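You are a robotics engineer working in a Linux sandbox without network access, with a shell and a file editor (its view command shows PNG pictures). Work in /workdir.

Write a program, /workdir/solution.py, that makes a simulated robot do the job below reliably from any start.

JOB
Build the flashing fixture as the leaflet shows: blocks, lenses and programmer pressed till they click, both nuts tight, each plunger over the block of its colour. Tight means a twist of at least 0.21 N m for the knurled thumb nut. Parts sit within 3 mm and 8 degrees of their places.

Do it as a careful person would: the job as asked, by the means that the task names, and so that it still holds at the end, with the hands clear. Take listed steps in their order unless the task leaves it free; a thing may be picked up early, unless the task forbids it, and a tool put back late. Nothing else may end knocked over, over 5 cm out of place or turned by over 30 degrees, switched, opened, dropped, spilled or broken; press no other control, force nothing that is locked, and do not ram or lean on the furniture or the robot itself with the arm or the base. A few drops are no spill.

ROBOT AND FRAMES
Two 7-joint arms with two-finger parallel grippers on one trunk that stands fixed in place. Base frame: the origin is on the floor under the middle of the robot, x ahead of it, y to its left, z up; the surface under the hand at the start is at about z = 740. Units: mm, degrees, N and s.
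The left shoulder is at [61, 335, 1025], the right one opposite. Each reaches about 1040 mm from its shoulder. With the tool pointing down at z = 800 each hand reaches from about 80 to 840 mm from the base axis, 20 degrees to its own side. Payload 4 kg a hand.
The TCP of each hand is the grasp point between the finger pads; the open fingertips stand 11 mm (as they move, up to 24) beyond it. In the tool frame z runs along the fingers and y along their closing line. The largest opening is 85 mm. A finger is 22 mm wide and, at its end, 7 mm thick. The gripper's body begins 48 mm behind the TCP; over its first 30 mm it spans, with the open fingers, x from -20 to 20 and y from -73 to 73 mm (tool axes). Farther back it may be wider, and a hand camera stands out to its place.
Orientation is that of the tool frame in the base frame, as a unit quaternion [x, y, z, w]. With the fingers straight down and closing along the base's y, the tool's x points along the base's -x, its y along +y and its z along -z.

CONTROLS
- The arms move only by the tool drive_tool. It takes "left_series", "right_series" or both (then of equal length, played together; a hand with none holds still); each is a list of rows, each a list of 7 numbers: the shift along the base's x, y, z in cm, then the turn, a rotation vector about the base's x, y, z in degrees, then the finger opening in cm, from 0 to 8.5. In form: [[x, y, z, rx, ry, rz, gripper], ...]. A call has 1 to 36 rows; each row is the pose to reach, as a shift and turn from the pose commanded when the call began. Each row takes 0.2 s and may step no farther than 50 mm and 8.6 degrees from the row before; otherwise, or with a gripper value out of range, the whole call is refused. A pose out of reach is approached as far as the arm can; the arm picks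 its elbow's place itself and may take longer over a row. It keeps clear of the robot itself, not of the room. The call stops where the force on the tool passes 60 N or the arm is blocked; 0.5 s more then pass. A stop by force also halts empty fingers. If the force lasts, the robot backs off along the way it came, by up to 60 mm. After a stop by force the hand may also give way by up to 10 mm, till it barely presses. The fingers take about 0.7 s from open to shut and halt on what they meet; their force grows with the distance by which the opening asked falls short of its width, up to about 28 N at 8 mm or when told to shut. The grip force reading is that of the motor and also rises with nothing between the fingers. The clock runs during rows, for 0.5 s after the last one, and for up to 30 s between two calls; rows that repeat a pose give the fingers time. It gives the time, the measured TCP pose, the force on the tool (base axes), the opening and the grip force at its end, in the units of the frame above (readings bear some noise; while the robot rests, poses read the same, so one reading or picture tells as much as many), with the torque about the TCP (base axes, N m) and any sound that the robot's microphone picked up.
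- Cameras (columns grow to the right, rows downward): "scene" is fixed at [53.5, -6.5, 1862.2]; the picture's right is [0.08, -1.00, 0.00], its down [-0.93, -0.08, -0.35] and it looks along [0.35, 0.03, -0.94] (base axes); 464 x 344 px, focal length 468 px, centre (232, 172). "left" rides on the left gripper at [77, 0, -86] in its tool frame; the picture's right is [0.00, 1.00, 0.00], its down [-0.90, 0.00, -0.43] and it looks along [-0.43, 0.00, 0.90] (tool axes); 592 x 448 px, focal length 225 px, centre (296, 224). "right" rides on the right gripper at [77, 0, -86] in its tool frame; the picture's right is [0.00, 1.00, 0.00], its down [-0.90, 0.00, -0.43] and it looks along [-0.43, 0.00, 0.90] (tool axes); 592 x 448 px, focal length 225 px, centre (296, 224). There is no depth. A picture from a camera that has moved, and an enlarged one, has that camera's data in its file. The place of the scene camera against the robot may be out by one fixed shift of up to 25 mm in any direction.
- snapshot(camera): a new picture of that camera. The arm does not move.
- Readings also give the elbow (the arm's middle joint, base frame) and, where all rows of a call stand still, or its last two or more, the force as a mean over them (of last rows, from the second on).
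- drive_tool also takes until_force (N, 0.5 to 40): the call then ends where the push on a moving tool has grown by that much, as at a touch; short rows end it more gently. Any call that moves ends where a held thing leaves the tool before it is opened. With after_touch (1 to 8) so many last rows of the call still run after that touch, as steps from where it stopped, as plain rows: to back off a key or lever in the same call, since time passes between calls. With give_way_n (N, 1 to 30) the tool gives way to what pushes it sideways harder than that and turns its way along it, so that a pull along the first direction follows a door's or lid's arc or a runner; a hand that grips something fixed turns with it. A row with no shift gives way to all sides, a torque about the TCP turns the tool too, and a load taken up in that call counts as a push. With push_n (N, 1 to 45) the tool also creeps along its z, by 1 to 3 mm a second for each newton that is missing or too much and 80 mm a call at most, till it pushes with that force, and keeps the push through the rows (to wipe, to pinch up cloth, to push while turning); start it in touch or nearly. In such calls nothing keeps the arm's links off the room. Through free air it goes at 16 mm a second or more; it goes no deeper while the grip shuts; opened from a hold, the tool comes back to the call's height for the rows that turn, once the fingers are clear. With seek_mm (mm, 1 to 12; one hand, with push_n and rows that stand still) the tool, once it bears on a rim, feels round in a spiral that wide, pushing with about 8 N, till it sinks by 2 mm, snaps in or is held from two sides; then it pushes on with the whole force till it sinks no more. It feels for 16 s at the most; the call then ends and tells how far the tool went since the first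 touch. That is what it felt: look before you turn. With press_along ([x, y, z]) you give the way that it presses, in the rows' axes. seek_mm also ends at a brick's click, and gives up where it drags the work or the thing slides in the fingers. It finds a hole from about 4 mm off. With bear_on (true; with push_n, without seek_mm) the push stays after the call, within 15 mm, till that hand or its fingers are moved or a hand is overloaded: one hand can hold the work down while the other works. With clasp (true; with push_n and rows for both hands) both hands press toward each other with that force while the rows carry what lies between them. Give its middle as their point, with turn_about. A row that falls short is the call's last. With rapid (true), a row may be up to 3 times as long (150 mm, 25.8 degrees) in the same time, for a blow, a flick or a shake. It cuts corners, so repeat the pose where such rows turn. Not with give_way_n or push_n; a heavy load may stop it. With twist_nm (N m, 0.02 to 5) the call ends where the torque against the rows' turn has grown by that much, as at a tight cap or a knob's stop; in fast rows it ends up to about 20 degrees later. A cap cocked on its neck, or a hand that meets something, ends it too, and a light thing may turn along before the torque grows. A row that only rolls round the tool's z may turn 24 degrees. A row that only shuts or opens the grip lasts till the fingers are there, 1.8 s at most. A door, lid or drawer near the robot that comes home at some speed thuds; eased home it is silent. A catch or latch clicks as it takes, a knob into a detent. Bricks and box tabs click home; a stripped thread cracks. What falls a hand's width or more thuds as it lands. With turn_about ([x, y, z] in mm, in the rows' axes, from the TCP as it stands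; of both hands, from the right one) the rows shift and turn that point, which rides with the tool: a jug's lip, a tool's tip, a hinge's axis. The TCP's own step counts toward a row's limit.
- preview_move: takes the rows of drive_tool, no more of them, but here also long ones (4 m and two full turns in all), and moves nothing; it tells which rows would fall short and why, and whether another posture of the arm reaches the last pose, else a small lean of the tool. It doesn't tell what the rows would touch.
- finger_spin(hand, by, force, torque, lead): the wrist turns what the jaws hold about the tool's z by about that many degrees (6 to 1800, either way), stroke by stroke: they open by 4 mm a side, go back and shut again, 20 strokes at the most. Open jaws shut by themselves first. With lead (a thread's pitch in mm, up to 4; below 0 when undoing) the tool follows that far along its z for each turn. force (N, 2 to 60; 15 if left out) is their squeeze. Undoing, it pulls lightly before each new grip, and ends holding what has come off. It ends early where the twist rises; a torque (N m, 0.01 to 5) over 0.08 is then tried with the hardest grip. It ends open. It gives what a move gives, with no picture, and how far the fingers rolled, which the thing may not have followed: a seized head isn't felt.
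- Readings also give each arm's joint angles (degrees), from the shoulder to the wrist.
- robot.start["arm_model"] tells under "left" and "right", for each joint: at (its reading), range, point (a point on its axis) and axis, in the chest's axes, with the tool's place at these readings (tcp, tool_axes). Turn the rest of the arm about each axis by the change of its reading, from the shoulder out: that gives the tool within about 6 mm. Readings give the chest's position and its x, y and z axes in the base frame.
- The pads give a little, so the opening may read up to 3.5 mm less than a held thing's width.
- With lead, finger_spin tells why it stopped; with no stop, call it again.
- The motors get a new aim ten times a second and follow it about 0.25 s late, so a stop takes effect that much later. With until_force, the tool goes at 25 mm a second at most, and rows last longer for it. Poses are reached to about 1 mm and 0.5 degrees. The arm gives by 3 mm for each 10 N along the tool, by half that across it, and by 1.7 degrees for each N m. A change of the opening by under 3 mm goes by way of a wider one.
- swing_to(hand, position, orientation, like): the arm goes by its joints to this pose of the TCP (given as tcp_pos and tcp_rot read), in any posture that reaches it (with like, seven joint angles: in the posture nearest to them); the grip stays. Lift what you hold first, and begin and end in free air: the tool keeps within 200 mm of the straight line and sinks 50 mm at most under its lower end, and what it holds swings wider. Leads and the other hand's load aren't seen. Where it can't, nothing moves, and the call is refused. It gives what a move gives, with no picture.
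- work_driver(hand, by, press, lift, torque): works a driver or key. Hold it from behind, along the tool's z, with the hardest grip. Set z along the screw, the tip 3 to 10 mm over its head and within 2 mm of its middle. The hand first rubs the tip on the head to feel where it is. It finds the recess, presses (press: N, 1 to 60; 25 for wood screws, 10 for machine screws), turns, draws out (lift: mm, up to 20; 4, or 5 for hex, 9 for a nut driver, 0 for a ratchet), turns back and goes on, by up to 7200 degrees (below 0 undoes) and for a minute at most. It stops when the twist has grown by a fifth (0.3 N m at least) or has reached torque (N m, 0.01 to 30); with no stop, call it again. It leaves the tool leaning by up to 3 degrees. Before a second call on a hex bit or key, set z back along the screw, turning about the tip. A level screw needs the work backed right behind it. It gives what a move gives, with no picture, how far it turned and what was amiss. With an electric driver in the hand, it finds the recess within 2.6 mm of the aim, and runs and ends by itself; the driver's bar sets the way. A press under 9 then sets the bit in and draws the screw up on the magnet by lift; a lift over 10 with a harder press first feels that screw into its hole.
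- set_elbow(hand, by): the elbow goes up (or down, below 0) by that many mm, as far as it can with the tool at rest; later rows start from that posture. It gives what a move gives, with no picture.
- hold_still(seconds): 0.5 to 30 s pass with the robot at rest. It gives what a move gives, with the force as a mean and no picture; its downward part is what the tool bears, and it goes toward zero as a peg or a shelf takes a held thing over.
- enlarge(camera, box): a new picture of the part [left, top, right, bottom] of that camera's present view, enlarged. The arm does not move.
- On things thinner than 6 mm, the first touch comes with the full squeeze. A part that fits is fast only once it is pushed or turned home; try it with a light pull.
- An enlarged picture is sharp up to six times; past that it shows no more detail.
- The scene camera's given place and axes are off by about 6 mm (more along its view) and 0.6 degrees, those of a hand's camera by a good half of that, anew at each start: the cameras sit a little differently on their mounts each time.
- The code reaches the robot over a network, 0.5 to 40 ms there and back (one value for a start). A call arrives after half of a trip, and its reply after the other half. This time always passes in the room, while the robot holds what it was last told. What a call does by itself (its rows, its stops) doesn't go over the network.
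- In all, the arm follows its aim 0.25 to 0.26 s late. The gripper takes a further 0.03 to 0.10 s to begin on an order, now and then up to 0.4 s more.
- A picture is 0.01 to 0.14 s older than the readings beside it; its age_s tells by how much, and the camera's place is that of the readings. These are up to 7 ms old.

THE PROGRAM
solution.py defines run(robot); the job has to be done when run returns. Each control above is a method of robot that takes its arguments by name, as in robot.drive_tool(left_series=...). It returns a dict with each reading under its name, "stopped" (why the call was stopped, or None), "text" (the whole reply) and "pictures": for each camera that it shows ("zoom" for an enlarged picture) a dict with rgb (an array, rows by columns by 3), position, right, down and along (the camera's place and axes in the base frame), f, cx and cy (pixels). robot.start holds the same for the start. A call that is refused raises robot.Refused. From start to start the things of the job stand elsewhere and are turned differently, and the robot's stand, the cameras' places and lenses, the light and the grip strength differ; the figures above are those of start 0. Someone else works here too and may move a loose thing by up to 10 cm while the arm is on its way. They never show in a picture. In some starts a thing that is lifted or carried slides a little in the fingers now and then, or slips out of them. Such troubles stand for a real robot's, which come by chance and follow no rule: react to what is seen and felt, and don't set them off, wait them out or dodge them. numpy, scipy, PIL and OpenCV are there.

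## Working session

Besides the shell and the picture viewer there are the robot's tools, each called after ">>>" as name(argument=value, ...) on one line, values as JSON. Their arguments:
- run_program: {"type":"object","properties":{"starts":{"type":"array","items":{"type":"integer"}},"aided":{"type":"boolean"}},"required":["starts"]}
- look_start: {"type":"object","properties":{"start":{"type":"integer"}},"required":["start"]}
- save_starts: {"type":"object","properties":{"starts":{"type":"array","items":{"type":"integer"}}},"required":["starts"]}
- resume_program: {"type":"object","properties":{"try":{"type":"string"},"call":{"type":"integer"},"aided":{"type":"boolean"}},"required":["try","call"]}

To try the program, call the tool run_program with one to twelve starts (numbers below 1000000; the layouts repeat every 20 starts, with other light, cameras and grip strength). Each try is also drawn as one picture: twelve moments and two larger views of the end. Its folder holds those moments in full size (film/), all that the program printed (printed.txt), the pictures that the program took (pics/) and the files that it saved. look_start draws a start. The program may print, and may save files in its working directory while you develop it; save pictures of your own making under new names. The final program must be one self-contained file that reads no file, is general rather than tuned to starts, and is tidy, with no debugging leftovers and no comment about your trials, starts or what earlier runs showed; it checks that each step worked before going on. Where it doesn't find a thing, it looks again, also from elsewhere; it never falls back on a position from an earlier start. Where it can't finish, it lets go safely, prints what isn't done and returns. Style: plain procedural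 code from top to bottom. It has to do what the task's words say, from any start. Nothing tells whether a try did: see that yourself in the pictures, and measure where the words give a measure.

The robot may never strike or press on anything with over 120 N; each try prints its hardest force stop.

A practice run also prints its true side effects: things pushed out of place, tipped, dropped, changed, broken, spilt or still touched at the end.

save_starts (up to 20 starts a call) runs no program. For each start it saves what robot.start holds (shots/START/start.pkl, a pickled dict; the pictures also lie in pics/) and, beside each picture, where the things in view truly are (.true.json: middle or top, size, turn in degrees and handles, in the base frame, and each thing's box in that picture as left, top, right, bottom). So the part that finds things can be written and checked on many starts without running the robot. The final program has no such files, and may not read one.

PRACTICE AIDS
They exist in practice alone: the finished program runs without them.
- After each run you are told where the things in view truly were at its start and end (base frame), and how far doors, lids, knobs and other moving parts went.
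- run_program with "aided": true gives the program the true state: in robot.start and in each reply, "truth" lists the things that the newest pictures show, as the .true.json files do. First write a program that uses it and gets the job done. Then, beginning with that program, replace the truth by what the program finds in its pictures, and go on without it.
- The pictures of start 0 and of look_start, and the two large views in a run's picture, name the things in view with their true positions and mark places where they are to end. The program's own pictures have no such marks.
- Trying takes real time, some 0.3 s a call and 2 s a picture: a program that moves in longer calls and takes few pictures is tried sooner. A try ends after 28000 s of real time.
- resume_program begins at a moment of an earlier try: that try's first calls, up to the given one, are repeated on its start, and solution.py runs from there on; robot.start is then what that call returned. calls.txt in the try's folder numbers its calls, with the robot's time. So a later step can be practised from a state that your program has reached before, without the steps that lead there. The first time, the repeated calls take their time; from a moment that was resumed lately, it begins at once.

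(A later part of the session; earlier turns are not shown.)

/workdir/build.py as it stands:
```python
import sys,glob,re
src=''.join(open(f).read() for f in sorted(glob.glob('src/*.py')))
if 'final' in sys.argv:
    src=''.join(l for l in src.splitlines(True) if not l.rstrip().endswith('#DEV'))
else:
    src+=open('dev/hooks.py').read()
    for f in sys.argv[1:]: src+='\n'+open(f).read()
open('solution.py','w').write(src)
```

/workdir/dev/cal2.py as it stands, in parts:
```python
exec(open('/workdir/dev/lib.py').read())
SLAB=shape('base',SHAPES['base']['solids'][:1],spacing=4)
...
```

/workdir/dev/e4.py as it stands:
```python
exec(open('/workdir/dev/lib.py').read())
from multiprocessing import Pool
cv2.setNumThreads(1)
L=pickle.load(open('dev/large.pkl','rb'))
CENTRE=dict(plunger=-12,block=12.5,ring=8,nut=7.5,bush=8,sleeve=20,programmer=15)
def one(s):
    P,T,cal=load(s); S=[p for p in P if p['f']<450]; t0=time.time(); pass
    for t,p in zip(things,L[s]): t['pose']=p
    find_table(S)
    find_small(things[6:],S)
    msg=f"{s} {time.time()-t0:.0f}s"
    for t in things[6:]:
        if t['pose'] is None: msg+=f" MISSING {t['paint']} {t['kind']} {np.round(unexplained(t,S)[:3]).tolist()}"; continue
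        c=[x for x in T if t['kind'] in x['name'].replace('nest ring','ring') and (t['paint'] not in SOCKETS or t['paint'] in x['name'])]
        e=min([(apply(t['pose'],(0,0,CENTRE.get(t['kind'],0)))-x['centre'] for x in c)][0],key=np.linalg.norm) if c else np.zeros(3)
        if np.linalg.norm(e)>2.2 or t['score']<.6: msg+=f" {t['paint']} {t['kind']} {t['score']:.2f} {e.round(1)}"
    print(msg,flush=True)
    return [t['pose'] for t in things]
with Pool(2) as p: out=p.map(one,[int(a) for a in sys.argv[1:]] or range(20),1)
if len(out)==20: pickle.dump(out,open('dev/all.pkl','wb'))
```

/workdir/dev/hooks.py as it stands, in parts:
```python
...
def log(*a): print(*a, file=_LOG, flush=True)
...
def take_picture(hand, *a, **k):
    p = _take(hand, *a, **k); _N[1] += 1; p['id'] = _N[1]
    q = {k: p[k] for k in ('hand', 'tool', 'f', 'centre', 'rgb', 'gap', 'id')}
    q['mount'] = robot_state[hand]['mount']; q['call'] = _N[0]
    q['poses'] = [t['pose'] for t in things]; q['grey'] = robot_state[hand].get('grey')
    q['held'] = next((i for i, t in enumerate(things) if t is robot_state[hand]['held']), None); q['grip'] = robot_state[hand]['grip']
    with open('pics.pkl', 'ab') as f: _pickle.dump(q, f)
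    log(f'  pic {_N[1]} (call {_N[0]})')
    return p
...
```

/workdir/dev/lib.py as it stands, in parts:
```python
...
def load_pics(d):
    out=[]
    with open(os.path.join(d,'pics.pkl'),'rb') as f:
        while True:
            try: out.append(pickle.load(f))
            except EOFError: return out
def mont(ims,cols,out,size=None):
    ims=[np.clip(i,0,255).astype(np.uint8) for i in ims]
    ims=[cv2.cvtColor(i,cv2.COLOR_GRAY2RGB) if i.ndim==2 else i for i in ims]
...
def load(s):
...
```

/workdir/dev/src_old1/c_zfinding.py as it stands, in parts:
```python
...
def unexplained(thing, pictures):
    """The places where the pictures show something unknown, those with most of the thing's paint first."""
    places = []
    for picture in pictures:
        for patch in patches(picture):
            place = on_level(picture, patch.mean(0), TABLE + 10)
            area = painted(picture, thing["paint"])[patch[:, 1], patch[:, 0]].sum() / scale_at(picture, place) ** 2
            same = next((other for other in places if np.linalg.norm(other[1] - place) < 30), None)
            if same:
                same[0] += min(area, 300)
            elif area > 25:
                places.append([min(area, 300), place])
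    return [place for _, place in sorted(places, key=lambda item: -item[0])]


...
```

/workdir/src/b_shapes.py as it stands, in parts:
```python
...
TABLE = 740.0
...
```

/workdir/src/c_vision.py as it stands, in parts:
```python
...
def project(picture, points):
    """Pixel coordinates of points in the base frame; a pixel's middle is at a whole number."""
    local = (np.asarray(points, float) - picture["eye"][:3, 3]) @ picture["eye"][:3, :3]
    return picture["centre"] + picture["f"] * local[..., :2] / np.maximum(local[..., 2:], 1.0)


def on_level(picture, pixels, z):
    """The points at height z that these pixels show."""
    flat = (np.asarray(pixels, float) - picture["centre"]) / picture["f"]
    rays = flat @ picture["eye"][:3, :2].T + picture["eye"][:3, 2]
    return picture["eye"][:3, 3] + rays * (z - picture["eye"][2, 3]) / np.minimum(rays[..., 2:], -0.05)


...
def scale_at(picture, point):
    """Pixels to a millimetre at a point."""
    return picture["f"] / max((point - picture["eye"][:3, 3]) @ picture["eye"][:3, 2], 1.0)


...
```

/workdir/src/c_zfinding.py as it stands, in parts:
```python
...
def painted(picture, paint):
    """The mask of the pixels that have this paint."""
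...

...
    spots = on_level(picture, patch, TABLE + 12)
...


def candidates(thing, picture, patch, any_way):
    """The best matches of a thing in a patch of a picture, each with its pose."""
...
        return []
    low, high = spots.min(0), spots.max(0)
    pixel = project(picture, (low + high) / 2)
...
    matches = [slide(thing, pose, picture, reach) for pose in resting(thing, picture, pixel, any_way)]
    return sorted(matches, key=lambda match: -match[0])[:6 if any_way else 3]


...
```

```bash
cd /workdir; python3 - <<'E'
def sub(path, pairs):
    s=open(path).read()
    for a,b in pairs:
        assert s.count(a)==1,(path,a,s.count(a))
        s=s.replace(a,b)
    open(path,'w').write(s)
sub('src/c_zfinding.py',[
('''    spots = on_level(picture, patch, TABLE + 12)
    low, high = spots.min(0), spots.max(0)
    scale = scale_at(picture, (low + high) / 2)
    if painted(picture, thing["paint"])[patch[:, 1], patch[:, 0]].sum() < 25 * scale ** 2 and thing["kind"] != "nut":
        return []
    pixel = project(picture, (low + high) / 2)
    reach = (high - low).max() / 2 + thing["radius"] / 2
''','''    spots, area = painted_part(thing, picture, patch)
    if area < 25:
        return []
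    low, high = spots.min(0), spots.max(0)
    pixel = project(picture, (low + high) / 2)
    reach = (high - low).max() / 2 + thing["radius"] * 0.7
'''),
('''def candidates(''','''def painted_part(thing, picture, patch):
    """The spots on the table that a patch's pixels with the thing's paint show, and their area."""
    if thing["kind"] != "nut":
        patch = patch[painted(picture, thing["paint"])[patch[:, 1], patch[:, 0]] > 0]
    spots = on_level(picture, patch, TABLE + 12)
    return spots, len(spots) and len(spots) / scale_at(picture, spots.mean(0)) ** 2


def candidates('''),
('''                place = on_level(picture, patch.mean(0), TABLE + 10)
                area = painted(picture, thing["paint"])[patch[:, 1], patch[:, 0]].sum() / scale_at(picture, place) ** 2
                same = next((other for other in places if np.linalg.norm(other[1] - place) < 30), None)
                if same:
                    same[0] += weight * min(area, 300)
                elif area > 25:
                    places.append([weight * min(area, 300), place])
''','''                spots, area = painted_part(thing, picture, patch)
                if area > 25:
                    place = np.median(spots, axis=0)
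                    same = next((other for other in places if np.linalg.norm(other[1] - place) < 30), None)
                    places += [] if same else [[0.0, place]]
                    (same or places[-1])[0] += weight * min(area, 300)
'''),
])
E
export OMP_NUM_THREADS=1 OPENBLAS_NUM_THREADS=1; python3 build.py; timeout 570 python3 dev/e4.py | cut -c1-330
```

```text
0 21s
1 27s blue plunger 0.50 [ 1.1 -1.7  0.7]
2 18s
3 24s
4 22s blue plunger 0.63 [ 1.2 -1.3  1.6]
5 23s MISSING orange programmer [[363.0, -257.0, 752.0], [777.0, 274.0, 752.0], [911.0, -48.0, 752.0]] red plunger 0.60 [-0.1  1.2  0.6] yellow plunger 0.55 [1.1 1.3 0.5] blue plunger 0.60 [-1.2  1.5 -1.3] white nut 0.58 [-1.3  0.4  0.6]
6 26s red plunger 0.56 [-1.  -1.5  0.2] yellow plunger 0.53 [-0.2 -0.4  0.1] blue plunger 0.58 [ 1.  -0.7  0.7] white ring 0.44 [-0.1 -0.  -2. ] white nut 0.60 [0.1 0.8 0.5]
7 18s red plunger 0.56 [-0.7 -0.6 -0.5] yellow plunger 0.51 [-0.6  2.9 -9.6]
8 20s yellow plunger 0.56 [ 0.1 -0.2 -0.5] blue plunger 0.51 [-0.3  2.1  0.4]
9 25s MISSING orange programmer [[286.0, -267.0, 752.0], [717.0, 61.0, 752.0], [948.0, 23.0, 752.0]]
10 22s orange programmer 0.50 [0. 0. 0.] red plunger 0.57 [-1.   3.1 -4.3] yellow plunger 0.58 [0.4 1.6 0.5]
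11 20s
12 19s yellow plunger 0.55 [-0.8  2.1  0.5]
13 25s yellow plunger 0.58 [-1.6  0.5  0.5]
14 21s red plunger 0.59 [ 0.7 -0.1  0.5] yellow plunger 0.59 [-0.3  1.9  0.6] blue plunger 0.63 [-1.9 -0.6 -2. ]
15 27s
16 23s yellow plunger 0.51 [ 0.3 -0.6 -5.6]
18 21s red plunger 0.51 [-0.5 -0.4 -0.9] yellow plunger 0.53 [-1.3 -0.3  0.4] blue plunger 0.52 [ 0.8 -0.7 -3.3]
17 22s red plunger 0.56 [-0.6  0.5  0.5] blue plunger 0.55 [ 0.2  1.9 -8.5]
19 20s
```

```bash
cd /workdir; python3 - <<'E'
s=open('dev/hooks.py').read()
s=s.replace("    q['mount'] = robot_state","    q['rgb'] = cv2.imencode('.jpg', p['rgb'][..., ::-1], [cv2.IMWRITE_JPEG_QUALITY, 97, cv2.IMWRITE_JPEG_SAMPLING_FACTOR, cv2.IMWRITE_JPEG_SAMPLING_FACTOR_444])[1]\n    q['mount'] = robot_state")
open('dev/hooks.py','w').write(s)
s=open('dev/lib.py').read()
s=s.replace("            try: out.append(pickle.load(f))\n            except EOFError: return out\n","            try: out.append(pickle.load(f))\n            except EOFError: return out\n            if out[-1]['rgb'].ndim<3: out[-1]['rgb']=np.ascontiguousarray(cv2.imdecode(out[-1]['rgb'],1)[...,::-1])\n")
open('dev/lib.py','w').write(s)
E
python3 build.py; python3 -c "
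import cv2,numpy as np; print(cv2.imencode('.jpg', np.zeros((9,9,3),np.uint8), [cv2.IMWRITE_JPEG_QUALITY, 97, cv2.IMWRITE_JPEG_SAMPLING_FACTOR, cv2.IMWRITE_JPEG_SAMPLING_FACTOR_444])[1].shape)"
cat > dev/lint.py <<'E'
import ast,builtins,sys
t=ast.parse(open('solution.py').read())
names=set(dir(builtins))
for n in ast.walk(t):
    if isinstance(n,(ast.FunctionDef,)): names.add(n.name)
    if isinstance(n,ast.arg): names.add(n.arg)
    if isinstance(n,ast.Name) and isinstance(n.ctx,ast.Store): names.add(n.id)
    if isinstance(n,ast.alias): names.add((n.asname or n.name).split('.')[0])
    if isinstance(n,ast.ExceptHandler) and n.name: names.add(n.name)
used={n.id for n in ast.walk(t) if isinstance(n,ast.Name) and isinstance(n.ctx,ast.Load)}
print('undefined',used-names)
print('unused',[n.name for n in t.body if isinstance(n,ast.FunctionDef) and n.name not in used])
import symtable
st=symtable.symtable(open('solution.py').read(),'s','exec'); top={s.get_name() for s in st.get_symbols() if s.is_assigned() or s.is_imported() or s.is_namespace()}|set(dir(builtins))
def walk(x):
    for s in x.get_symbols():
        if s.is_global() and s.get_name() not in top: print('global?',x.get_name(),s.get_name())
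    for c in x.get_children(): walk(c)
for c in st.get_children(): walk(c)
E
python3 dev/lint.py; rm -f log.txt
```

```text
(636,)
undefined set()
unused ['reachable', 'run']
```

>>> run_program(starts=[100,103,104,105,107,110,117,118], aided=true)

```text
start 100: the program ran to its end; ended at 4229 s after 1261 calls; force stops 0; side effects: fx probe yellow on the floor; picture: runs/015_start100/film.png
truly, at the start (base frame, mm): blue fixture base middle [440.0, 30.0, 798.0], turned -90.0 degrees; brown nest plate middle [405.0, 387.0, 760.0], turned 0.0 degrees; silver bridge bar middle [405.0, 317.0, 761.0], turned 0.0 degrees; long black sleeve middle [227.0, 119.0, 760.0], turned 140.0 degrees; short brass bush middle [292.0, 112.0, 748.0], turned 152.0 degrees; long black sleeve middle [289.0, 66.0, 760.0], turned 140.0 degrees; white nest ring middle [297.0, -96.0, 748.0], turned -105.0 degrees; red plunger middle [349.0, -319.0, 752.0], turned 75.0 degrees; white nest ring middle [562.0, -113.0, 748.0], turned 82.0 degrees; yellow plunger middle [537.0, -46.0, 748.0], turned 24.0 degrees; white nest ring middle [592.0, -360.0, 748.0], turned -139.0 degrees; blue plunger middle [260.0, -315.0, 756.0], turned 42.0 degrees; knurled thumb nut middle [232.0, -380.0, 747.0], turned -69.0 degrees; knurled thumb nut middle [270.0, -456.0, 747.0], turned -136.0 degrees; red probe block middle [344.0, -207.0, 756.0], turned 68.0 degrees; yellow probe block middle [644.0, -238.0, 752.0], turned 7.0 degrees
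truly, at the end (base frame, mm): blue fixture base middle [441.0, 24.0, 798.0], turned -92.0 degrees; brown nest plate middle [441.0, 24.0, 784.0], turned -92.0 degrees; silver bridge bar middle [441.0, 24.0, 833.0], turned -92.0 degrees; long black sleeve middle [437.0, -91.0, 808.0], turned 107.0 degrees; short brass bush middle [438.0, -92.0, 772.0], turned 135.0 degrees; long black sleeve middle [445.0, 139.0, 808.0], turned 158.0 degrees; white nest ring middle [441.0, 24.0, 789.0], turned -84.0 degrees; red plunger middle [349.0, -319.0, 752.0], turned 75.0 degrees; white nest ring middle [439.0, -37.0, 789.0], turned 73.0 degrees; yellow plunger middle [537.0, -46.0, 748.0], turned 24.0 degrees; white nest ring middle [443.0, 86.0, 789.0], turned -87.0 degrees; blue plunger middle [260.0, -315.0, 756.0], turned 42.0 degrees; knurled thumb nut middle [446.0, 109.0, 845.0], turned 57.0 degrees; knurled thumb nut middle [445.0, 138.0, 848.0], turned -65.0 degrees; red probe block middle [443.0, 85.0, 777.0], turned -2.0 degrees; blue probe block middle [439.0, -38.0, 777.0], turned 88.0 degrees
Not done: nut, nut, red plunger, yellow plunger, blue plunger

start 103: the program ran to its end; ended at 5027 s after 1440 calls; force stops 0; side effects: none; picture: runs/015_start103/film.png
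truly, at the start (base frame, mm): blue fixture base middle [490.0, 30.0, 798.0], turned -90.0 degrees; brown nest plate middle [455.0, 387.0, 760.0], turned 0.0 degrees; silver bridge bar middle [455.0, 317.0, 761.0], turned 0.0 degrees; short brass bush middle [300.0, 125.0, 748.0], turned -8.0 degrees; long black sleeve middle [608.0, 193.0, 760.0], turned 162.0 degrees; short brass bush middle [600.0, 135.0, 748.0], turned -133.0 degrees; long black sleeve middle [466.0, 500.0, 760.0], turned -127.0 degrees; white nest ring middle [351.0, 72.0, 748.0], turned 89.0 degrees; red plunger middle [649.0, -214.0, 748.0], turned 144.0 degrees; white nest ring middle [496.0, -341.0, 752.0], turned -71.0 degrees; yellow plunger middle [607.0, 67.0, 748.0], turned 151.0 degrees; white nest ring middle [318.0, -60.0, 748.0], turned -11.0 degrees; blue plunger middle [386.0, 7.0, 748.0], turned -84.0 degrees; knurled thumb nut middle [392.0, -473.0, 747.0], turned 20.0 degrees; knurled thumb nut middle [362.0, -416.0, 747.0], turned -15.0 degrees; red probe block middle [623.0, -443.0, 752.0], turned 166.0 degrees
truly, at the end (base frame, mm): blue fixture base middle [502.0, 35.0, 798.0], turned -95.0 degrees; brown nest plate middle [502.0, 34.0, 784.0], turned -95.0 degrees; silver bridge bar middle [503.0, 35.0, 833.0], turned -95.0 degrees; short brass bush middle [513.0, 150.0, 772.0], turned 20.0 degrees; long black sleeve middle [492.0, -79.0, 808.0], turned 114.0 degrees; short brass bush middle [492.0, -80.0, 772.0], turned -172.0 degrees; long black sleeve middle [513.0, 149.0, 808.0], turned -173.0 degrees; white nest ring middle [503.0, 35.0, 789.0], turned 77.0 degrees; red plunger middle [649.0, -214.0, 748.0], turned 144.0 degrees; white nest ring middle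 [508.0, 96.0, 789.0], turned -32.0 degrees; yellow plunger middle [597.0, 71.0, 749.0], turned 124.0 degrees; white nest ring middle [497.0, -28.0, 789.0], turned -7.0 degrees; blue plunger middle [387.0, 18.0, 749.0], turned -59.0 degrees; knurled thumb nut middle [513.0, 149.0, 848.0], turned 79.0 degrees; knurled thumb nut middle [331.0, -59.0, 747.0], turned -6.0 degrees; red probe block middle [508.0, 97.0, 777.0], turned -96.0 degrees
Not done: nut, nut, red plunger, yellow plunger, blue plunger

start 104: the program ran to its end; ended at 1250 s after 724 calls; force stops 0; side effects: none; picture: runs/015_start104/film.png
truly, at the start (base frame, mm): blue fixture base middle [462.0, 206.0, 798.0], turned 35.0 degrees; brown nest plate middle [501.0, 534.0, 760.0], turned 0.0 degrees; silver bridge bar middle [501.0, 464.0, 761.0], turned 0.0 degrees; short brass bush middle [401.0, 400.0, 752.0], turned -90.0 degrees; long black sleeve middle [680.0, 253.0, 760.0], turned -35.0 degrees; short brass bush middle [419.0, 367.0, 752.0], turned 90.0 degrees; long black sleeve middle [501.0, 662.0, 760.0], turned 86.0 degrees; white nest ring middle [667.0, 83.0, 748.0], turned -8.0 degrees; red plunger middle [340.0, -188.0, 754.0], turned -76.0 degrees; white nest ring middle [457.0, -178.0, 752.0], turned 63.0 degrees; yellow plunger middle [395.0, 46.0, 748.0], turned -59.0 degrees; white nest ring middle [779.0, -71.0, 748.0], turned -81.0 degrees; blue plunger middle [588.0, -223.0, 755.0], turned 115.0 degrees; knurled thumb nut middle [538.0, -111.0, 751.0], turned 165.0 degrees; knurled thumb nut middle [406.0, -264.0, 747.0], turned 167.0 degrees; red probe block middle [391.0, -119.0, 756.0], turned -45.0 degrees
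truly, at the end (base frame, mm): blue fixture base middle [462.0, 206.0, 798.0], turned 35.0 degrees; brown nest plate middle [462.0, 206.0, 784.0], turned 34.0 degrees; silver bridge bar middle [462.0, 207.0, 833.0], turned 34.0 degrees; short brass bush middle [367.0, 141.0, 772.0], turned -112.0 degrees; long black sleeve middle [557.0, 271.0, 808.0], turned -44.0 degrees; short brass bush middle [556.0, 272.0, 772.0], turned 44.0 degrees; long black sleeve middle [367.0, 140.0, 808.0], turned 21.0 degrees; white nest ring middle [411.0, 171.0, 789.0], turned -4.0 degrees; red plunger middle [340.0, -189.0, 754.0], turned -75.0 degrees; white nest ring middle [462.0, 206.0, 789.0], turned 101.0 degrees; yellow plunger middle [395.0, 46.0, 748.0], turned -59.0 degrees; white nest ring middle [513.0, 242.0, 789.0], turned -87.0 degrees; blue plunger middle [588.0, -223.0, 755.0], turned 115.0 degrees; knurled thumb nut middle [538.0, -111.0, 751.0], turned 165.0 degrees; knurled thumb nut middle [406.0, -264.0, 747.0], turned 167.0 degrees; red probe block middle [411.0, 171.0, 777.0], turned 34.0 degrees
Not done: bar, nut, nut, red plunger, yellow plunger, blue plunger

start 105: the program ran to its end; ended at 5556 s after 2570 calls; force stops 0; side effects: none; picture: runs/015_start105/film.png
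truly, at the start (base frame, mm): blue fixture base middle [490.0, 130.0, 798.0], turned -90.0 degrees; brown nest plate middle [471.0, 494.0, 760.0], turned -5.0 degrees; silver bridge bar middle [464.0, 424.0, 761.0], turned -5.0 degrees; short brass bush middle [491.0, 332.0, 752.0], turned -60.0 degrees; long black sleeve middle [273.0, 420.0, 760.0], turned -171.0 degrees; short brass bush middle [355.0, 338.0, 752.0], turned 143.0 degrees; long black sleeve middle [302.0, 190.0, 760.0], turned 39.0 degrees; white nest ring middle [611.0, 110.0, 748.0], turned 85.0 degrees; red plunger middle [517.0, -116.0, 752.0], turned -7.0 degrees; white nest ring middle [371.0, 35.0, 748.0], turned 7.0 degrees; yellow plunger middle [384.0, -91.0, 752.0], turned 66.0 degrees; white nest ring middle [653.0, -162.0, 748.0], turned -79.0 degrees; blue plunger middle [291.0, -244.0, 754.0], turned -102.0 degrees; knurled thumb nut middle [448.0, -241.0, 751.0], turned 131.0 degrees; knurled thumb nut middle [282.0, 114.0, 747.0], turned 104.0 degrees; red probe block middle [321.0, -176.0, 756.0], turned 47.0 degrees
truly, at the end (base frame, mm): blue fixture base middle [485.0, 132.0, 798.0], turned -88.0 degrees; brown nest plate middle [486.0, 132.0, 784.0], turned -88.0 degrees; silver bridge bar middle [485.0, 131.0, 833.0], turned -88.0 degrees; short brass bush middle [481.0, 247.0, 772.0], turned -69.0 degrees; long black sleeve middle [489.0, 17.0, 808.0], turned 140.0 degrees; short brass bush middle [489.0, 17.0, 772.0], turned 113.0 degrees; white nest ring middle [488.0, 70.0, 789.0], turned 68.0 degrees; red plunger middle [517.0, -116.0, 752.0], turned -7.0 degrees; white nest ring middle [484.0, 194.0, 789.0], turned 13.0 degrees; yellow plunger middle [384.0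, -91.0, 752.0], turned 66.0 degrees; white nest ring middle [485.0, 132.0, 789.0], turned -54.0 degrees; blue plunger middle [291.0, -244.0, 754.0], turned -102.0 degrees; knurled thumb nut middle [352.0, 38.0, 747.0], turned 149.0 degrees; knurled thumb nut middle [481.0, 247.0, 845.0], turned 104.0 degrees; blue probe block middle [487.0, 70.0, 777.0], turned -88.0 degrees; orange programmer middle [442.0, 44.0, 779.0], turned 92.0 degrees
Not done: nut, nut, red plunger, yellow plunger, blue plunger

start 107: the program ran to its end; ended at 1548 s after 959 calls; force stops 0; side effects: none; picture: runs/015_start107/film.png
truly, at the start (base frame, mm): blue fixture base middle [640.0, 80.0, 798.0], turned -90.0 degrees; brown nest plate middle [605.0, 437.0, 760.0], turned 0.0 degrees; silver bridge bar middle [605.0, 367.0, 761.0], turned 0.0 degrees; short brass bush middle [497.0, 92.0, 748.0], turned -91.0 degrees; long black sleeve middle [421.0, 343.0, 760.0], turned -124.0 degrees; short brass bush middle [746.0, 219.0, 748.0], turned 54.0 degrees; long black sleeve middle [742.0, 312.0, 764.0], turned -164.0 degrees; white nest ring middle [663.0, -237.0, 752.0], turned 99.0 degrees; red plunger middle [442.0, -312.0, 757.0], turned 84.0 degrees; white nest ring middle [888.0, -292.0, 748.0], turned -25.0 degrees; yellow plunger middle [581.0, -101.0, 758.0], turned -175.0 degrees; white nest ring middle [547.0, -278.0, 752.0], turned 68.0 degrees; blue plunger middle [538.0, 26.0, 748.0], turned 127.0 degrees; knurled thumb nut middle [480.0, -138.0, 751.0], turned 95.0 degrees; knurled thumb nut middle [434.0, -214.0, 747.0], turned 116.0 degrees; red probe block middle [824.0, -244.0, 752.0], turned 163.0 degrees
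truly, at the end (base frame, mm): blue fixture base middle [640.0, 80.0, 798.0], turned -90.0 degrees; brown nest plate middle [641.0, 80.0, 784.0], turned -90.0 degrees; silver bridge bar middle [640.0, 79.0, 833.0], turned -90.0 degrees; short brass bush middle [640.0, 195.0, 772.0], turned -86.0 degrees; long black sleeve middle [641.0, 195.0, 808.0], turned -139.0 degrees; short brass bush middle [640.0, -35.0, 772.0], turned 11.0 degrees; long black sleeve middle [639.0, -35.0, 808.0], turned 175.0 degrees; white nest ring middle [641.0, 80.0, 789.0], turned 127.0 degrees; red plunger middle [443.0, -312.0, 757.0], turned 84.0 degrees; white nest ring middle [641.0, 18.0, 789.0], turned -72.0 degrees; yellow plunger middle [581.0, -101.0, 758.0], turned -174.0 degrees; white nest ring middle [640.0, 141.0, 789.0], turned 102.0 degrees; blue plunger middle [538.0, 26.0, 748.0], turned 127.0 degrees; knurled thumb nut middle [640.0, 195.0, 845.0], turned 71.0 degrees; knurled thumb nut middle [559.0, -200.0, 751.0], turned -116.0 degrees; red probe block middle [640.0, 142.0, 777.0], turned -90.0 degrees
Not done: nut, red plunger, yellow plunger, blue plunger

start 110: the program ran to its end; ended at 1501 s after 822 calls; force stops 0; side effects: none; picture: runs/015_start110/film.png
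truly, at the start (base frame, mm): blue fixture base middle [490.0, 130.0, 798.0], turned -90.0 degrees; brown nest plate middle [440.0, 473.0, 760.0], turned 1.0 degrees; silver bridge bar middle [441.0, 403.0, 761.0], turned 1.0 degrees; short brass bush middle [621.0, 312.0, 748.0], turned 134.0 degrees; long black sleeve middle [390.0, 155.0, 760.0], turned 23.0 degrees; short brass bush middle [335.0, 244.0, 748.0], turned 116.0 degrees; long black sleeve middle [334.0, 160.0, 760.0], turned -167.0 degrees; white nest ring middle [334.0, -179.0, 752.0], turned -77.0 degrees; red plunger middle [293.0, -64.0, 757.0], turned 98.0 degrees; white nest ring middle [371.0, 19.0, 748.0], turned 149.0 degrees; yellow plunger middle [442.0, -65.0, 752.0], turned 71.0 degrees; white nest ring middle [637.0, -337.0, 748.0], turned 32.0 degrees; blue plunger middle [278.0, -155.0, 748.0], turned -155.0 degrees; knurled thumb nut middle [337.0, -368.0, 747.0], turned 179.0 degrees; knurled thumb nut middle [323.0, 90.0, 747.0], turned -11.0 degrees; red probe block middle [480.0, -360.0, 752.0], turned -25.0 degrees
truly, at the end (base frame, mm): blue fixture base middle [489.0, 131.0, 798.0], turned -90.0 degrees; brown nest plate middle [490.0, 130.0, 784.0], turned -90.0 degrees; silver bridge bar middle [489.0, 130.0, 833.0], turned -90.0 degrees; short brass bush middle [489.0, 245.0, 772.0], turned 132.0 degrees; long black sleeve middle [489.0, 15.0, 808.0], turned 17.0 degrees; short brass bush middle [489.0, 16.0, 772.0], turned 113.0 degrees; long black sleeve middle [489.0, 245.0, 808.0], turned -142.0 degrees; white nest ring middle [490.0, 191.0, 789.0], turned -54.0 degrees; red plunger middle [293.0, -64.0, 757.0], turned 98.0 degrees; white nest ring middle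 [490.0, 129.0, 789.0], turned 150.0 degrees; yellow plunger middle [442.0, -65.0, 752.0], turned 71.0 degrees; white nest ring middle [490.0, 68.0, 789.0], turned 53.0 degrees; blue plunger middle [268.0, -162.0, 749.0], turned 157.0 degrees; knurled thumb nut middle [489.0, 16.0, 853.0], turned -144.0 degrees; knurled thumb nut middle [489.0, 246.0, 845.0], turned 1.0 degrees; red probe block middle [489.0, 193.0, 777.0], turned 0.0 degrees
Not done: nut, red plunger, yellow plunger, blue plunger

start 117: the program ran to its end; ended at 741 s after 407 calls; force stops 0; side effects: none; picture: runs/015_start117/film.png
truly, at the start (base frame, mm): blue fixture base middle [490.0, 30.0, 798.0], turned -90.0 degrees; brown nest plate middle [455.0, 387.0, 760.0], turned 0.0 degrees; silver bridge bar middle [455.0, 317.0, 761.0], turned 0.0 degrees; short brass bush middle [278.0, 301.0, 748.0], turned -44.0 degrees; long black sleeve middle [437.0, 266.0, 764.0], turned -90.0 degrees; short brass bush middle [634.0, 233.0, 748.0], turned 58.0 degrees; long black sleeve middle [320.0, 118.0, 760.0], turned -64.0 degrees; white nest ring middle [378.0, -13.0, 748.0], turned -24.0 degrees; red plunger middle [648.0, -298.0, 748.0], turned -21.0 degrees; white nest ring middle [478.0, -357.0, 752.0], turned 147.0 degrees; yellow plunger middle [295.0, 54.0, 748.0], turned -150.0 degrees; white nest ring middle [388.0, -195.0, 752.0], turned -125.0 degrees; blue plunger middle [557.0, -390.0, 757.0], turned 165.0 degrees; knurled thumb nut middle [320.0, -107.0, 747.0], turned -131.0 degrees; knurled thumb nut middle [607.0, -83.0, 747.0], turned 74.0 degrees; red probe block middle [273.0, -297.0, 752.0], turned 31.0 degrees
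truly, at the end (base frame, mm): blue fixture base middle [490.0, 30.0, 798.0], turned -90.0 degrees; brown nest plate middle [455.0, 387.0, 760.0], turned 0.0 degrees; silver bridge bar middle [455.0, 317.0, 761.0], turned 0.0 degrees; short brass bush middle [278.0, 301.0, 748.0], turned -44.0 degrees; long black sleeve middle [437.0, 266.0, 764.0], turned -90.0 degrees; short brass bush middle [634.0, 233.0, 748.0], turned 58.0 degrees; long black sleeve middle [320.0, 118.0, 760.0], turned -64.0 degrees; white nest ring middle [378.0, -13.0, 748.0], turned -24.0 degrees; red plunger middle [648.0, -298.0, 748.0], turned -21.0 degrees; white nest ring middle [478.0, -357.0, 752.0], turned 147.0 degrees; yellow plunger middle [295.0, 54.0, 748.0], turned -150.0 degrees; white nest ring middle [388.0, -195.0, 752.0], turned -125.0 degrees; blue plunger middle [557.0, -390.0, 757.0], turned 165.0 degrees; knurled thumb nut middle [320.0, -107.0, 747.0], turned -131.0 degrees; knurled thumb nut middle [607.0, -83.0, 747.0], turned 74.0 degrees; red probe block middle [490.0, 92.0, 777.0], turned 0.0 degrees
Not done: yellow block, blue block, programmer, red lens, green lens, bush, bush, plate, ring, ring, ring, sleeve, sleeve, bar, nut, nut, red plunger, yellow plunger, blue plunger

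start 118: the program ran to its end; ended at 5196 s after 1393 calls; force stops 0; side effects: none; picture: runs/015_start118/film.png
truly, at the start (base frame, mm): blue fixture base middle [490.0, -20.0, 798.0], turned -90.0 degrees; brown nest plate middle [440.0, 354.0, 760.0], turned 3.0 degrees; silver bridge bar middle [443.0, 284.0, 761.0], turned 3.0 degrees; long black sleeve middle [286.0, -6.0, 760.0], turned 117.0 degrees; short brass bush middle [633.0, -17.0, 748.0], turned -154.0 degrees; long black sleeve middle [576.0, -92.0, 760.0], turned -72.0 degrees; white nest ring middle [373.0, -56.0, 748.0], turned 136.0 degrees; red plunger middle [617.0, -314.0, 754.0], turned 36.0 degrees; white nest ring middle [289.0, -152.0, 748.0], turned -90.0 degrees; yellow plunger middle [539.0, -418.0, 756.0], turned -162.0 degrees; white nest ring middle [476.0, -394.0, 752.0], turned -57.0 degrees; blue plunger middle [311.0, -362.0, 756.0], turned 48.0 degrees; knurled thumb nut middle [279.0, -245.0, 747.0], turned 19.0 degrees; knurled thumb nut middle [584.0, -146.0, 747.0], turned 113.0 degrees; red probe block middle [359.0, -214.0, 756.0], turned -102.0 degrees; yellow probe block middle [362.0, -473.0, 752.0], turned 23.0 degrees
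truly, at the end (base frame, mm): blue fixture base middle [500.0, -16.0, 798.0], turned -94.0 degrees; brown nest plate middle [501.0, -17.0, 784.0], turned -95.0 degrees; silver bridge bar middle [500.0, -16.0, 833.0], turned -95.0 degrees; long black sleeve middle [509.0, 99.0, 808.0], turned 107.0 degrees; short brass bush middle [491.0, -131.0, 772.0], turned 73.0 degrees; long black sleeve middle [491.0, -131.0, 808.0], turned -83.0 degrees; white nest ring middle [505.0, 45.0, 789.0], turned 157.0 degrees; red plunger middle [617.0, -314.0, 754.0], turned 36.0 degrees; white nest ring middle [496.0, -79.0, 789.0], turned -82.0 degrees; yellow plunger middle [541.0, -417.0, 756.0], turned -165.0 degrees; white nest ring middle [502.0, -16.0, 789.0], turned -16.0 degrees; blue plunger middle [311.0, -362.0, 756.0], turned 48.0 degrees; knurled thumb nut middle [370.0, 39.0, 747.0], turned 42.0 degrees; knurled thumb nut middle [509.0, 98.0, 849.0], turned 88.0 degrees; red probe block middle [505.0, 45.0, 777.0], turned -95.0 degrees; yellow probe block middle [500.0, -16.0, 777.0], turned 86.0 degrees
Not done: nut, nut, red plunger, yellow plunger, blue plunger
```

```bash
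cd /workdir; cat > dev/show.sh <<'E'
#!/bin/bash
# usage: show.sh rundir pattern width [from-DONE [to-DONE]]
awk -v a="${4:--1}" -v b="${5:-99}" 'BEGIN{k=-1} k>=a && k<b {print} /^DONE/{k=$2}' $1/log.txt | grep -E "^(${2:-[A-Z]})" | sed -E "s/np.float64//g; s/([0-9]\.[0-9]{2})[0-9]+/\1/g; s/ +/ /g; s/\[ /[/g; s/ yaw [-0-9.]+\/[-0-9.a-zA-Z]+//; s/ tilt 0.[0-9]\/(None|0)//" | cut -c1-${3:-170}
E
dev/show.sh runs/015_start117 "" 150 | head -40; echo; dev/show.sh runs/015_start107 "" 150 15 | head -60
```

```text
LARGE [(0.82), (0.94), (0.81), (0.55), (0.62), (0.6)]
CAL right [2.72 -0.66 -3.07 0.18 -0.08 -0.06] T[0. 0.2 0.2]
CAL left [2.85 1.42 -0.09 -0.13 0.21 0.03] T[-0.1 0.3 -0.1]
SMALL [('red plunger', (0.57)), ('yellow plunger', (0.64)), ('blue plunger', (0.61))]
DONE 0 call 70 clock 124.1
JOB red block click left 2.4 0.0 [0. 0. 31.88 -0. -180. -0. ]
PICK red block [0.18 -0.89 -0. 0. -0. -0.5 ] 0.99 T[0. -0.4 0.5]
GRIP red block [-0.13 -0.22 -0. 0. -0.01 0. ] 0.83
HAND red block [0. 0.03 -0.01] 0.83 T[0.1 0.6 0.1] tilt 0.1/1
HOST [0.27 0.04 -0.03] (0.82, (0.40)) T[0.2 0.3 -0.1]
ENTER [-0.43 -0.43 0.2 0.01 -0.06 -0.13]
PRESS 12 0.00 snap
HOME True [-0.13 0.27 0. -0.4 -0.3 -0.13] [-2.4 0.4 10.1]
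END red block [-0.04 -0.2 0.21 0.06 -0.01 0.18] [0.99 0.99 0.99] T[0.2 0.1 -0.3]
DONE 1 call 89 clock 174.1
JOB yellow block click right 2.0 0.0 [0. 0. 31.88 -0. -180. -0. ]
PICK yellow block [-0.01 -0.96 -0. -0. 0. 1.45] 0.99 None
GRIP yellow block [-0.29 0.18 -0.02 -0. -0.03 -0. ] 0.86
HAND yellow block [0. -0.02 -0.09] 0.81 None
HAND yellow block [-0. -0.02 -0.06] 0.83 None
INSPECT yellow block 2 ((0.87), (0.00), None)
SEARCH yellow block True
JOB yellow block click right 2.2 0.0 [0. 0. 31.88 -0. -180. -0. ]
PICK yellow block [-0.5 -0.18 -0.01 -0. 0. -0.13] 0.99 None
GRIP yellow block [-0.61 0.04 0. -0.01 -0.01 0.01] 0.82
HAND yellow block [0. 0.09 -0.08] 0.76 None
INSPECT yellow block 2 ((0.93), (0.00), None)
SEARCH yellow block True
JOB yellow block click right 2.6 0.0 [0. 0. 31.88 -0. -180. -0. ]
PICK yellow block [0.16 0.23 -0. 0. -0. -0.19] 0.99 None
GRIP yellow block [-1. 0.19 -0. 0. -0.01 -0. ] 0.78
HAND yellow block [-0. -0.04 -0.02] 0.65 None
INSPECT yellow block 2 ((0.98), (179.99), None)
SEARCH yellow block True
JOB yellow block rest right 2.7 0.0 [2.47 0. 15.41 0. -45. 0. ]
PICK yellow block [-0.34 0.34 0.05 0. -0. 0.36] 0.79 None
GRIP yellow block [0.24 -0.49 0.26 0.02 0.02 -0.02] 0.96
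HAND yellow block [-0. 0.02 0.05] 0.93 None
INSPECT yellow block 2 ((0.88), (90.93), None)
SEARCH yellow block True

JOB nut screw left 1.3 0.0 [0. 0. 27.1 -0. -180. -0. ]
PICK nut [-0.16 -0.07 -0.01 -0. -0. 0. ] 0.98 T[-0.2 0. 0.3]
GRIP nut [0.13 -0. -0.05 -0.02 -0.02 -0. ] 0.98
HAND nut [0. -0.01 -0.02] 0.96 T[0.4 0.2 -0.1]
HOST [0.37 -0.23 -0.05] (0.69, (0.05)) T[0.4 0.1 0. ]
ENTER [0.22 0.14 -0.2 0.19 -0.1 0.13]
FEED 15.50 [-0.3 0.4 -0.2]
FEED 7.20 [-2.9 0.8 2.4]
HOME True [-0.48 -0.16 7.2 0.19 -0.1 0.13] [-2.9 0.8 2.4]
SPIN [-0.88 -0.06 4.2 1.02 0.4 -149.65] 870.0 None None
SPIN [-1.88 0.14 -1.1 -0.46 -0.21 -150.57] 870.0 None None
SPIN [-1.38 0.64 0.7 0.25 0.14 -53.8 ] 506.0 the twist at the wrist rose to the torque asked for None
END nut [-0.17 0.16 -0.04 -0.04 -0.04 -0. ] [0.99 0.99 0.99 0.47 0.46 0.44 0.17] T[0.2 0.2 0.5]
DONE 16 call 478 clock 945.5
JOB nut screw right 1.8 0.0 [0. 0. 27.1 -0. -180. -0. ]
PICK nut [-0.13 -0.18 -0.01 -0. 0. 0. ] 0.96 T[-0.1 0.2 0.5]
GRIP nut [-0.14 -0.05 -0. 0.02 0. 0. ] 0.91
LOSE nut [[434. -213. 813.]] T[-1.1 53.7 73.9] tilt 0.0/180
INSPECT nut 2 ((0.90), (0.00), 'T[-0.4 -0.2 -4.7] tilt 0.0/180')
SEARCH nut True
JOB nut screw right 2.1 0.0 [0. 0. 30.1 -0. -180. -0. ]
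PICK nut [-0.3 0.12 0.05 -0. -0. -0.01] 0.82 T[-0.7 -0.1 -4.7] tilt 0.0/180
GRIP nut [0.1 -0.07 0.01 0. -0. -0. ] 0.77
HAND nut [-0. 0.01 -0.04] 0.79 T[0.2 0.6 -4.5] tilt 0.2/180
INSPECT nut 2 ((0.79), (4.99), 'T[-0.4 -0.3 -2.9] tilt 5.0/180')
SEARCH nut True
JOB nut screw right 2.1 0.0 [0. 0. 30.1 -0. -180. -0. ]
PICK nut [0.49 0.94 -0.04 0.02 -0.03 1.8 ] 0.66 T[0.1 0.6 -3. ] tilt 5.0/180
GRIP nut [0.31 0.1 -0.02 0. 0. 0. ] 0.47
HAND nut [0. -0.12 0.33] 0.52 T[-0.4 -0.3 -3.2] tilt 4.9/180
INSPECT nut 2 ((0.77), (5.02), 'T[-0.7 0.8 -2.8] tilt 5.0/180')
SEARCH nut True
JOB nut screw right 1.9 0.0 [0. 0. 28.6 -0. -180. -0. ]
PICK nut [0.02 -0.01 -0.01 -0.02 0.01 1.69] 0.64 T[-0.6 0.8 -2.8] tilt 5.0/180
GRIP nut [-0.26 -0.02 0.03 -0. -0. 0. ] 0.55
HAND nut [0. -0.16 -0.02] 0.45 T[-0.7 0.7 -3.5] tilt 5.1/180
INSPECT nut 2 ((0.71), (0.00), 'T[0.3 -0.3 -2.1] tilt 0.0/180')
SEARCH nut True
JOB nut screw right 1.7 0.0 [0. 0. 27.1 -0. -180. -0. ]
PICK nut [0.82 0.09 -0.05 -0. 0. -0.02] 0.80 T[1.1 -0.2 -2.2] tilt 0.0/180
GRIP nut [1.18 -0.53 0.01 -0.01 0.01 0. ] 0.61
LOSE nut [[561. -199. 814.]] T[2.7 0.9 70.2] tilt 0.0/180
INSPECT nut 2 ((0.72), (0.00), 'T[-0.5 -0.2 -2.1] tilt 0.0/180')
SEARCH nut True
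JOB nut screw right 1.7 0.0 [0. 0. 27.1 -0. -180. -0. ]
PICK nut [0.79 0.38 -0.07 -0. 0. -0. ] 0.80 T[0.3 0.2 -2.2] tilt 0.0/180
GRIP nut [0.75 -0.57 0. -0. 0. 0. ] 0.64
HAND nut [-0. -0.03 -0.08] 0.59 T[1.7 1.5 -2.8] tilt 0.2/180
INSPECT nut 2 ((0.70), (0.00), 'T[-0.2 -0.3 -2.1] tilt 0.0/180')
SEARCH nut True
JOB nut screw right 1.7 0.0 [0. 0. 27.1 -0. -180. -0. ]
PICK nut [0.96 0.49 -0.06 -0. 0. 0.01] 0.80 T[0.7 0.1 -2.2] tilt 0.0/180
GRIP nut [1.09 -0.56 0.01 -0. 0.01 0. ] 0.63
HAND nut [-0. -0.02 -0. ] 0.58 T[2.3 1.1 -2.5] tilt 0.4/180
INSPECT nut 2 ((0.90), (0.00), 'T[-0.3 0.2 -4.9] tilt 0.0/180')
SEARCH nut True
JOB nut screw right 2.0 0.0 [0. 0. 30.1 -0. -180. -0. ]
PICK nut [0.01 0.1 0.08 0. -0. 0. ] 0.81 T[-0.3 0.3 -4.8] tilt 0.0/180
GRIP nut [-0.27 -0.05 -0.03 0. -0.02 0. ] 0.76
HAND nut [0. 0.01 -0.04] 0.78 T[-1.1 -0.4 -5.4] tilt 0.4/180
```

```bash
cd /workdir; for d in runs/015_start*; do echo $d $(grep -E "^  #" $d/log.txt | tail -1 | cut -c1-28) $(grep -c "^  pic" $d/log.txt) $(grep "^DONE 15" $d/log.txt); done; awk '/^JOB yellow/{n++} n==1' runs/015_start117/log.txt | cut -c1-260 | head -24
```

```text
runs/015_start100 #1261 4229.1 [9874] set_e 234 DONE 15 call 410 clock 724.9
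runs/015_start103 #1440 5027.5 [13446] drive 249 DONE 15 call 376 clock 642.7
runs/015_start104 #724 1250.5 [1645] drive { 197
runs/015_start105 #2570 5555.9 [10452] drive 611 DONE 15 call 402 clock 683.9
runs/015_start107 #959 1547.9 [2160] drive { 167 DONE 15 call 451 clock 727.5
runs/015_start110 #822 1500.8 [2017] set_e { 194 DONE 15 call 530 clock 870.7
runs/015_start117 #407 741.0 [940] drive {'r 88
runs/015_start118 #1393 5195.9 [14894] set_e 249 DONE 15 call 396 clock 700.5
JOB yellow block click right 2.0 0.0 [   0.      0.     31.88   -0.   -180.     -0.  ]
  #90 180.9 [256] drive {'left_series': 29} [290.6, 661.0, 1054.5] F[0.3, 0.0, 0.4] g30.8/0.1 j[-36, 14, 25, 90, -6, 77, 6]
  #91 186.1 [260] drive {'right_series': 23} [396.4, -270.4, 841.0] F[0.7, -0.1, 0.6] g40.3/0.0 j[142, -40, 114, 124, 50, 50, -9]
  #92 188.1 [263] set_e {'by': 200} [397.4, -270.2, 840.7] F[-0.1, -1.3, -0.7] g40.3/0.2 j[164, -26, 152, 124, 21, 36, 24] right hand out of reach, approached as far as the arm can: row 1
  pic 26 (call 94)
PICK yellow block [-0.01 -0.96 -0.   -0.    0.    1.45] 0.9999990000010001 None
  #95 192.3 [268] drive {'right_series': 13, 'until_force': 6} [394.2, -273.9, 776.1] F[0.7, 0.7, -0.1] g40.3/0.0 j[159, -39, 143, 127, 49, 30, -2]
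  #96 193.6 [270] drive {'right_series': 2} [394.6, -274.9, 776.2] F[-1.5, 0.7, -0.9] g23.8/38.6 j[158, -39, 143, 127, 49, 30, -2]
  pic 27 (call 98)
GRIP yellow block [-0.29  0.18 -0.02 -0.   -0.03 -0.  ] 0.8680824637413025
  #99 196.0 [274] drive {'right_series': 4} [394.7, -275.4, 839.9] F[0.0, 0.9, 0.0] g23.8/38.8 j[149, -32, 130, 125, 38, 40, 7]
  #100 199.1 [279] drive {'right_series': 15} [467.6, -35.8, 880.2] F[-0.9, -0.5, 0.5] g23.8/38.3 j[175, -65, 94, 91, 65, 86, -71] right hand out of reach, approached as far as the arm can: row 10 (row 10: joint 1 at its end (1 is at the shoulder); short by 32
  #101 200.0 [280] set_e {'by': 200} [467.5, -36.3, 880.5] F[-0.4, -0.1, -0.1] g23.8/38.7 j[175, -64, 95, 91, 64, 85, -70] right hand out of reach, approached as far as the arm can: row 1
  #102 200.8 [282] drive {'right_series': 6} [468.6, -35.5, 880.1] F[-0.1, 0.7, -0.6] g23.8/39.0 j[175, -64, 95, 91, 65, 84, -71] right hand out of reach, approached as far as the arm can: row 1 (row 1: joint 1 at its end (1 is at the shoulder); short by 34.0 
  #103 201.6 [283] set_e {'by': 200} [468.7, -35.6, 880.3] F[-0.5, -0.9, -0.5] g23.8/39.0 j[175, -64, 95, 91, 65, 84, -71] right hand out of reach, approached as far as the arm can: row 1
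  #104 202.3 [284] drive {'right_series': 6} [469.4, -34.3, 880.6] F[-0.1, -0.3, -1.0] g23.8/38.9 j[175, -66, 93, 91, 67, 87, -72] right hand out of reach, approached as far as the arm can: row 1 (row 1: joint 1 at its end (1 is at the shoulder); short by 32.0
  #105 203.2 [285] set_e {'by': 200} [469.4, -34.7, 880.7] F[-0.7, -0.1, -0.5] g23.8/38.8 j[175, -66, 94, 91, 66, 86, -72] right hand out of reach, approached as far as the arm can: row 1
  #106 206.7 [289] drive {'right_series': 14} [467.4, -260.2, 803.7] F[-0.9, 0.7, -0.2] g23.8/38.4 j[143, -78, 87, 113, 78, 88, -26]
  #107 208.9 [293] set_e {'by': 200} [467.8, -260.4, 804.2] F[1.0, -0.2, 0.0] g23.8/39.0 j[151, -48, 124, 113, 53, 50, -5]
  pic 28 (call 109)
HAND yellow block [ 0.   -0.02 -0.09] 0.819470226764679 None
  #110 211.5 [297] drive {'right_series': 5, 'until_force': 5} [468.0, -260.6, 784.6] F[0.2, 0.4, 0.2] g23.8/38.8 j[152, -49, 127, 114, 55, 47, -7]
  #111 214.6 [301] drive {'right_series': 12} [687.1, -200.5, 803.3] F[-0.6, 0.4, -0.5] g23.8/38.9 j[170, -67, 126, 59, 51, 74, 15]
  #112 215.9 [302] set_e {'by': 200} [687.5, -200.1, 803.8] F[0.0, -0.2, 0.1] g23.8/39.1 j[174, -63, 140, 59, 38, 69, 21] right hand out of reach, approached as far as the arm can: row 1
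```

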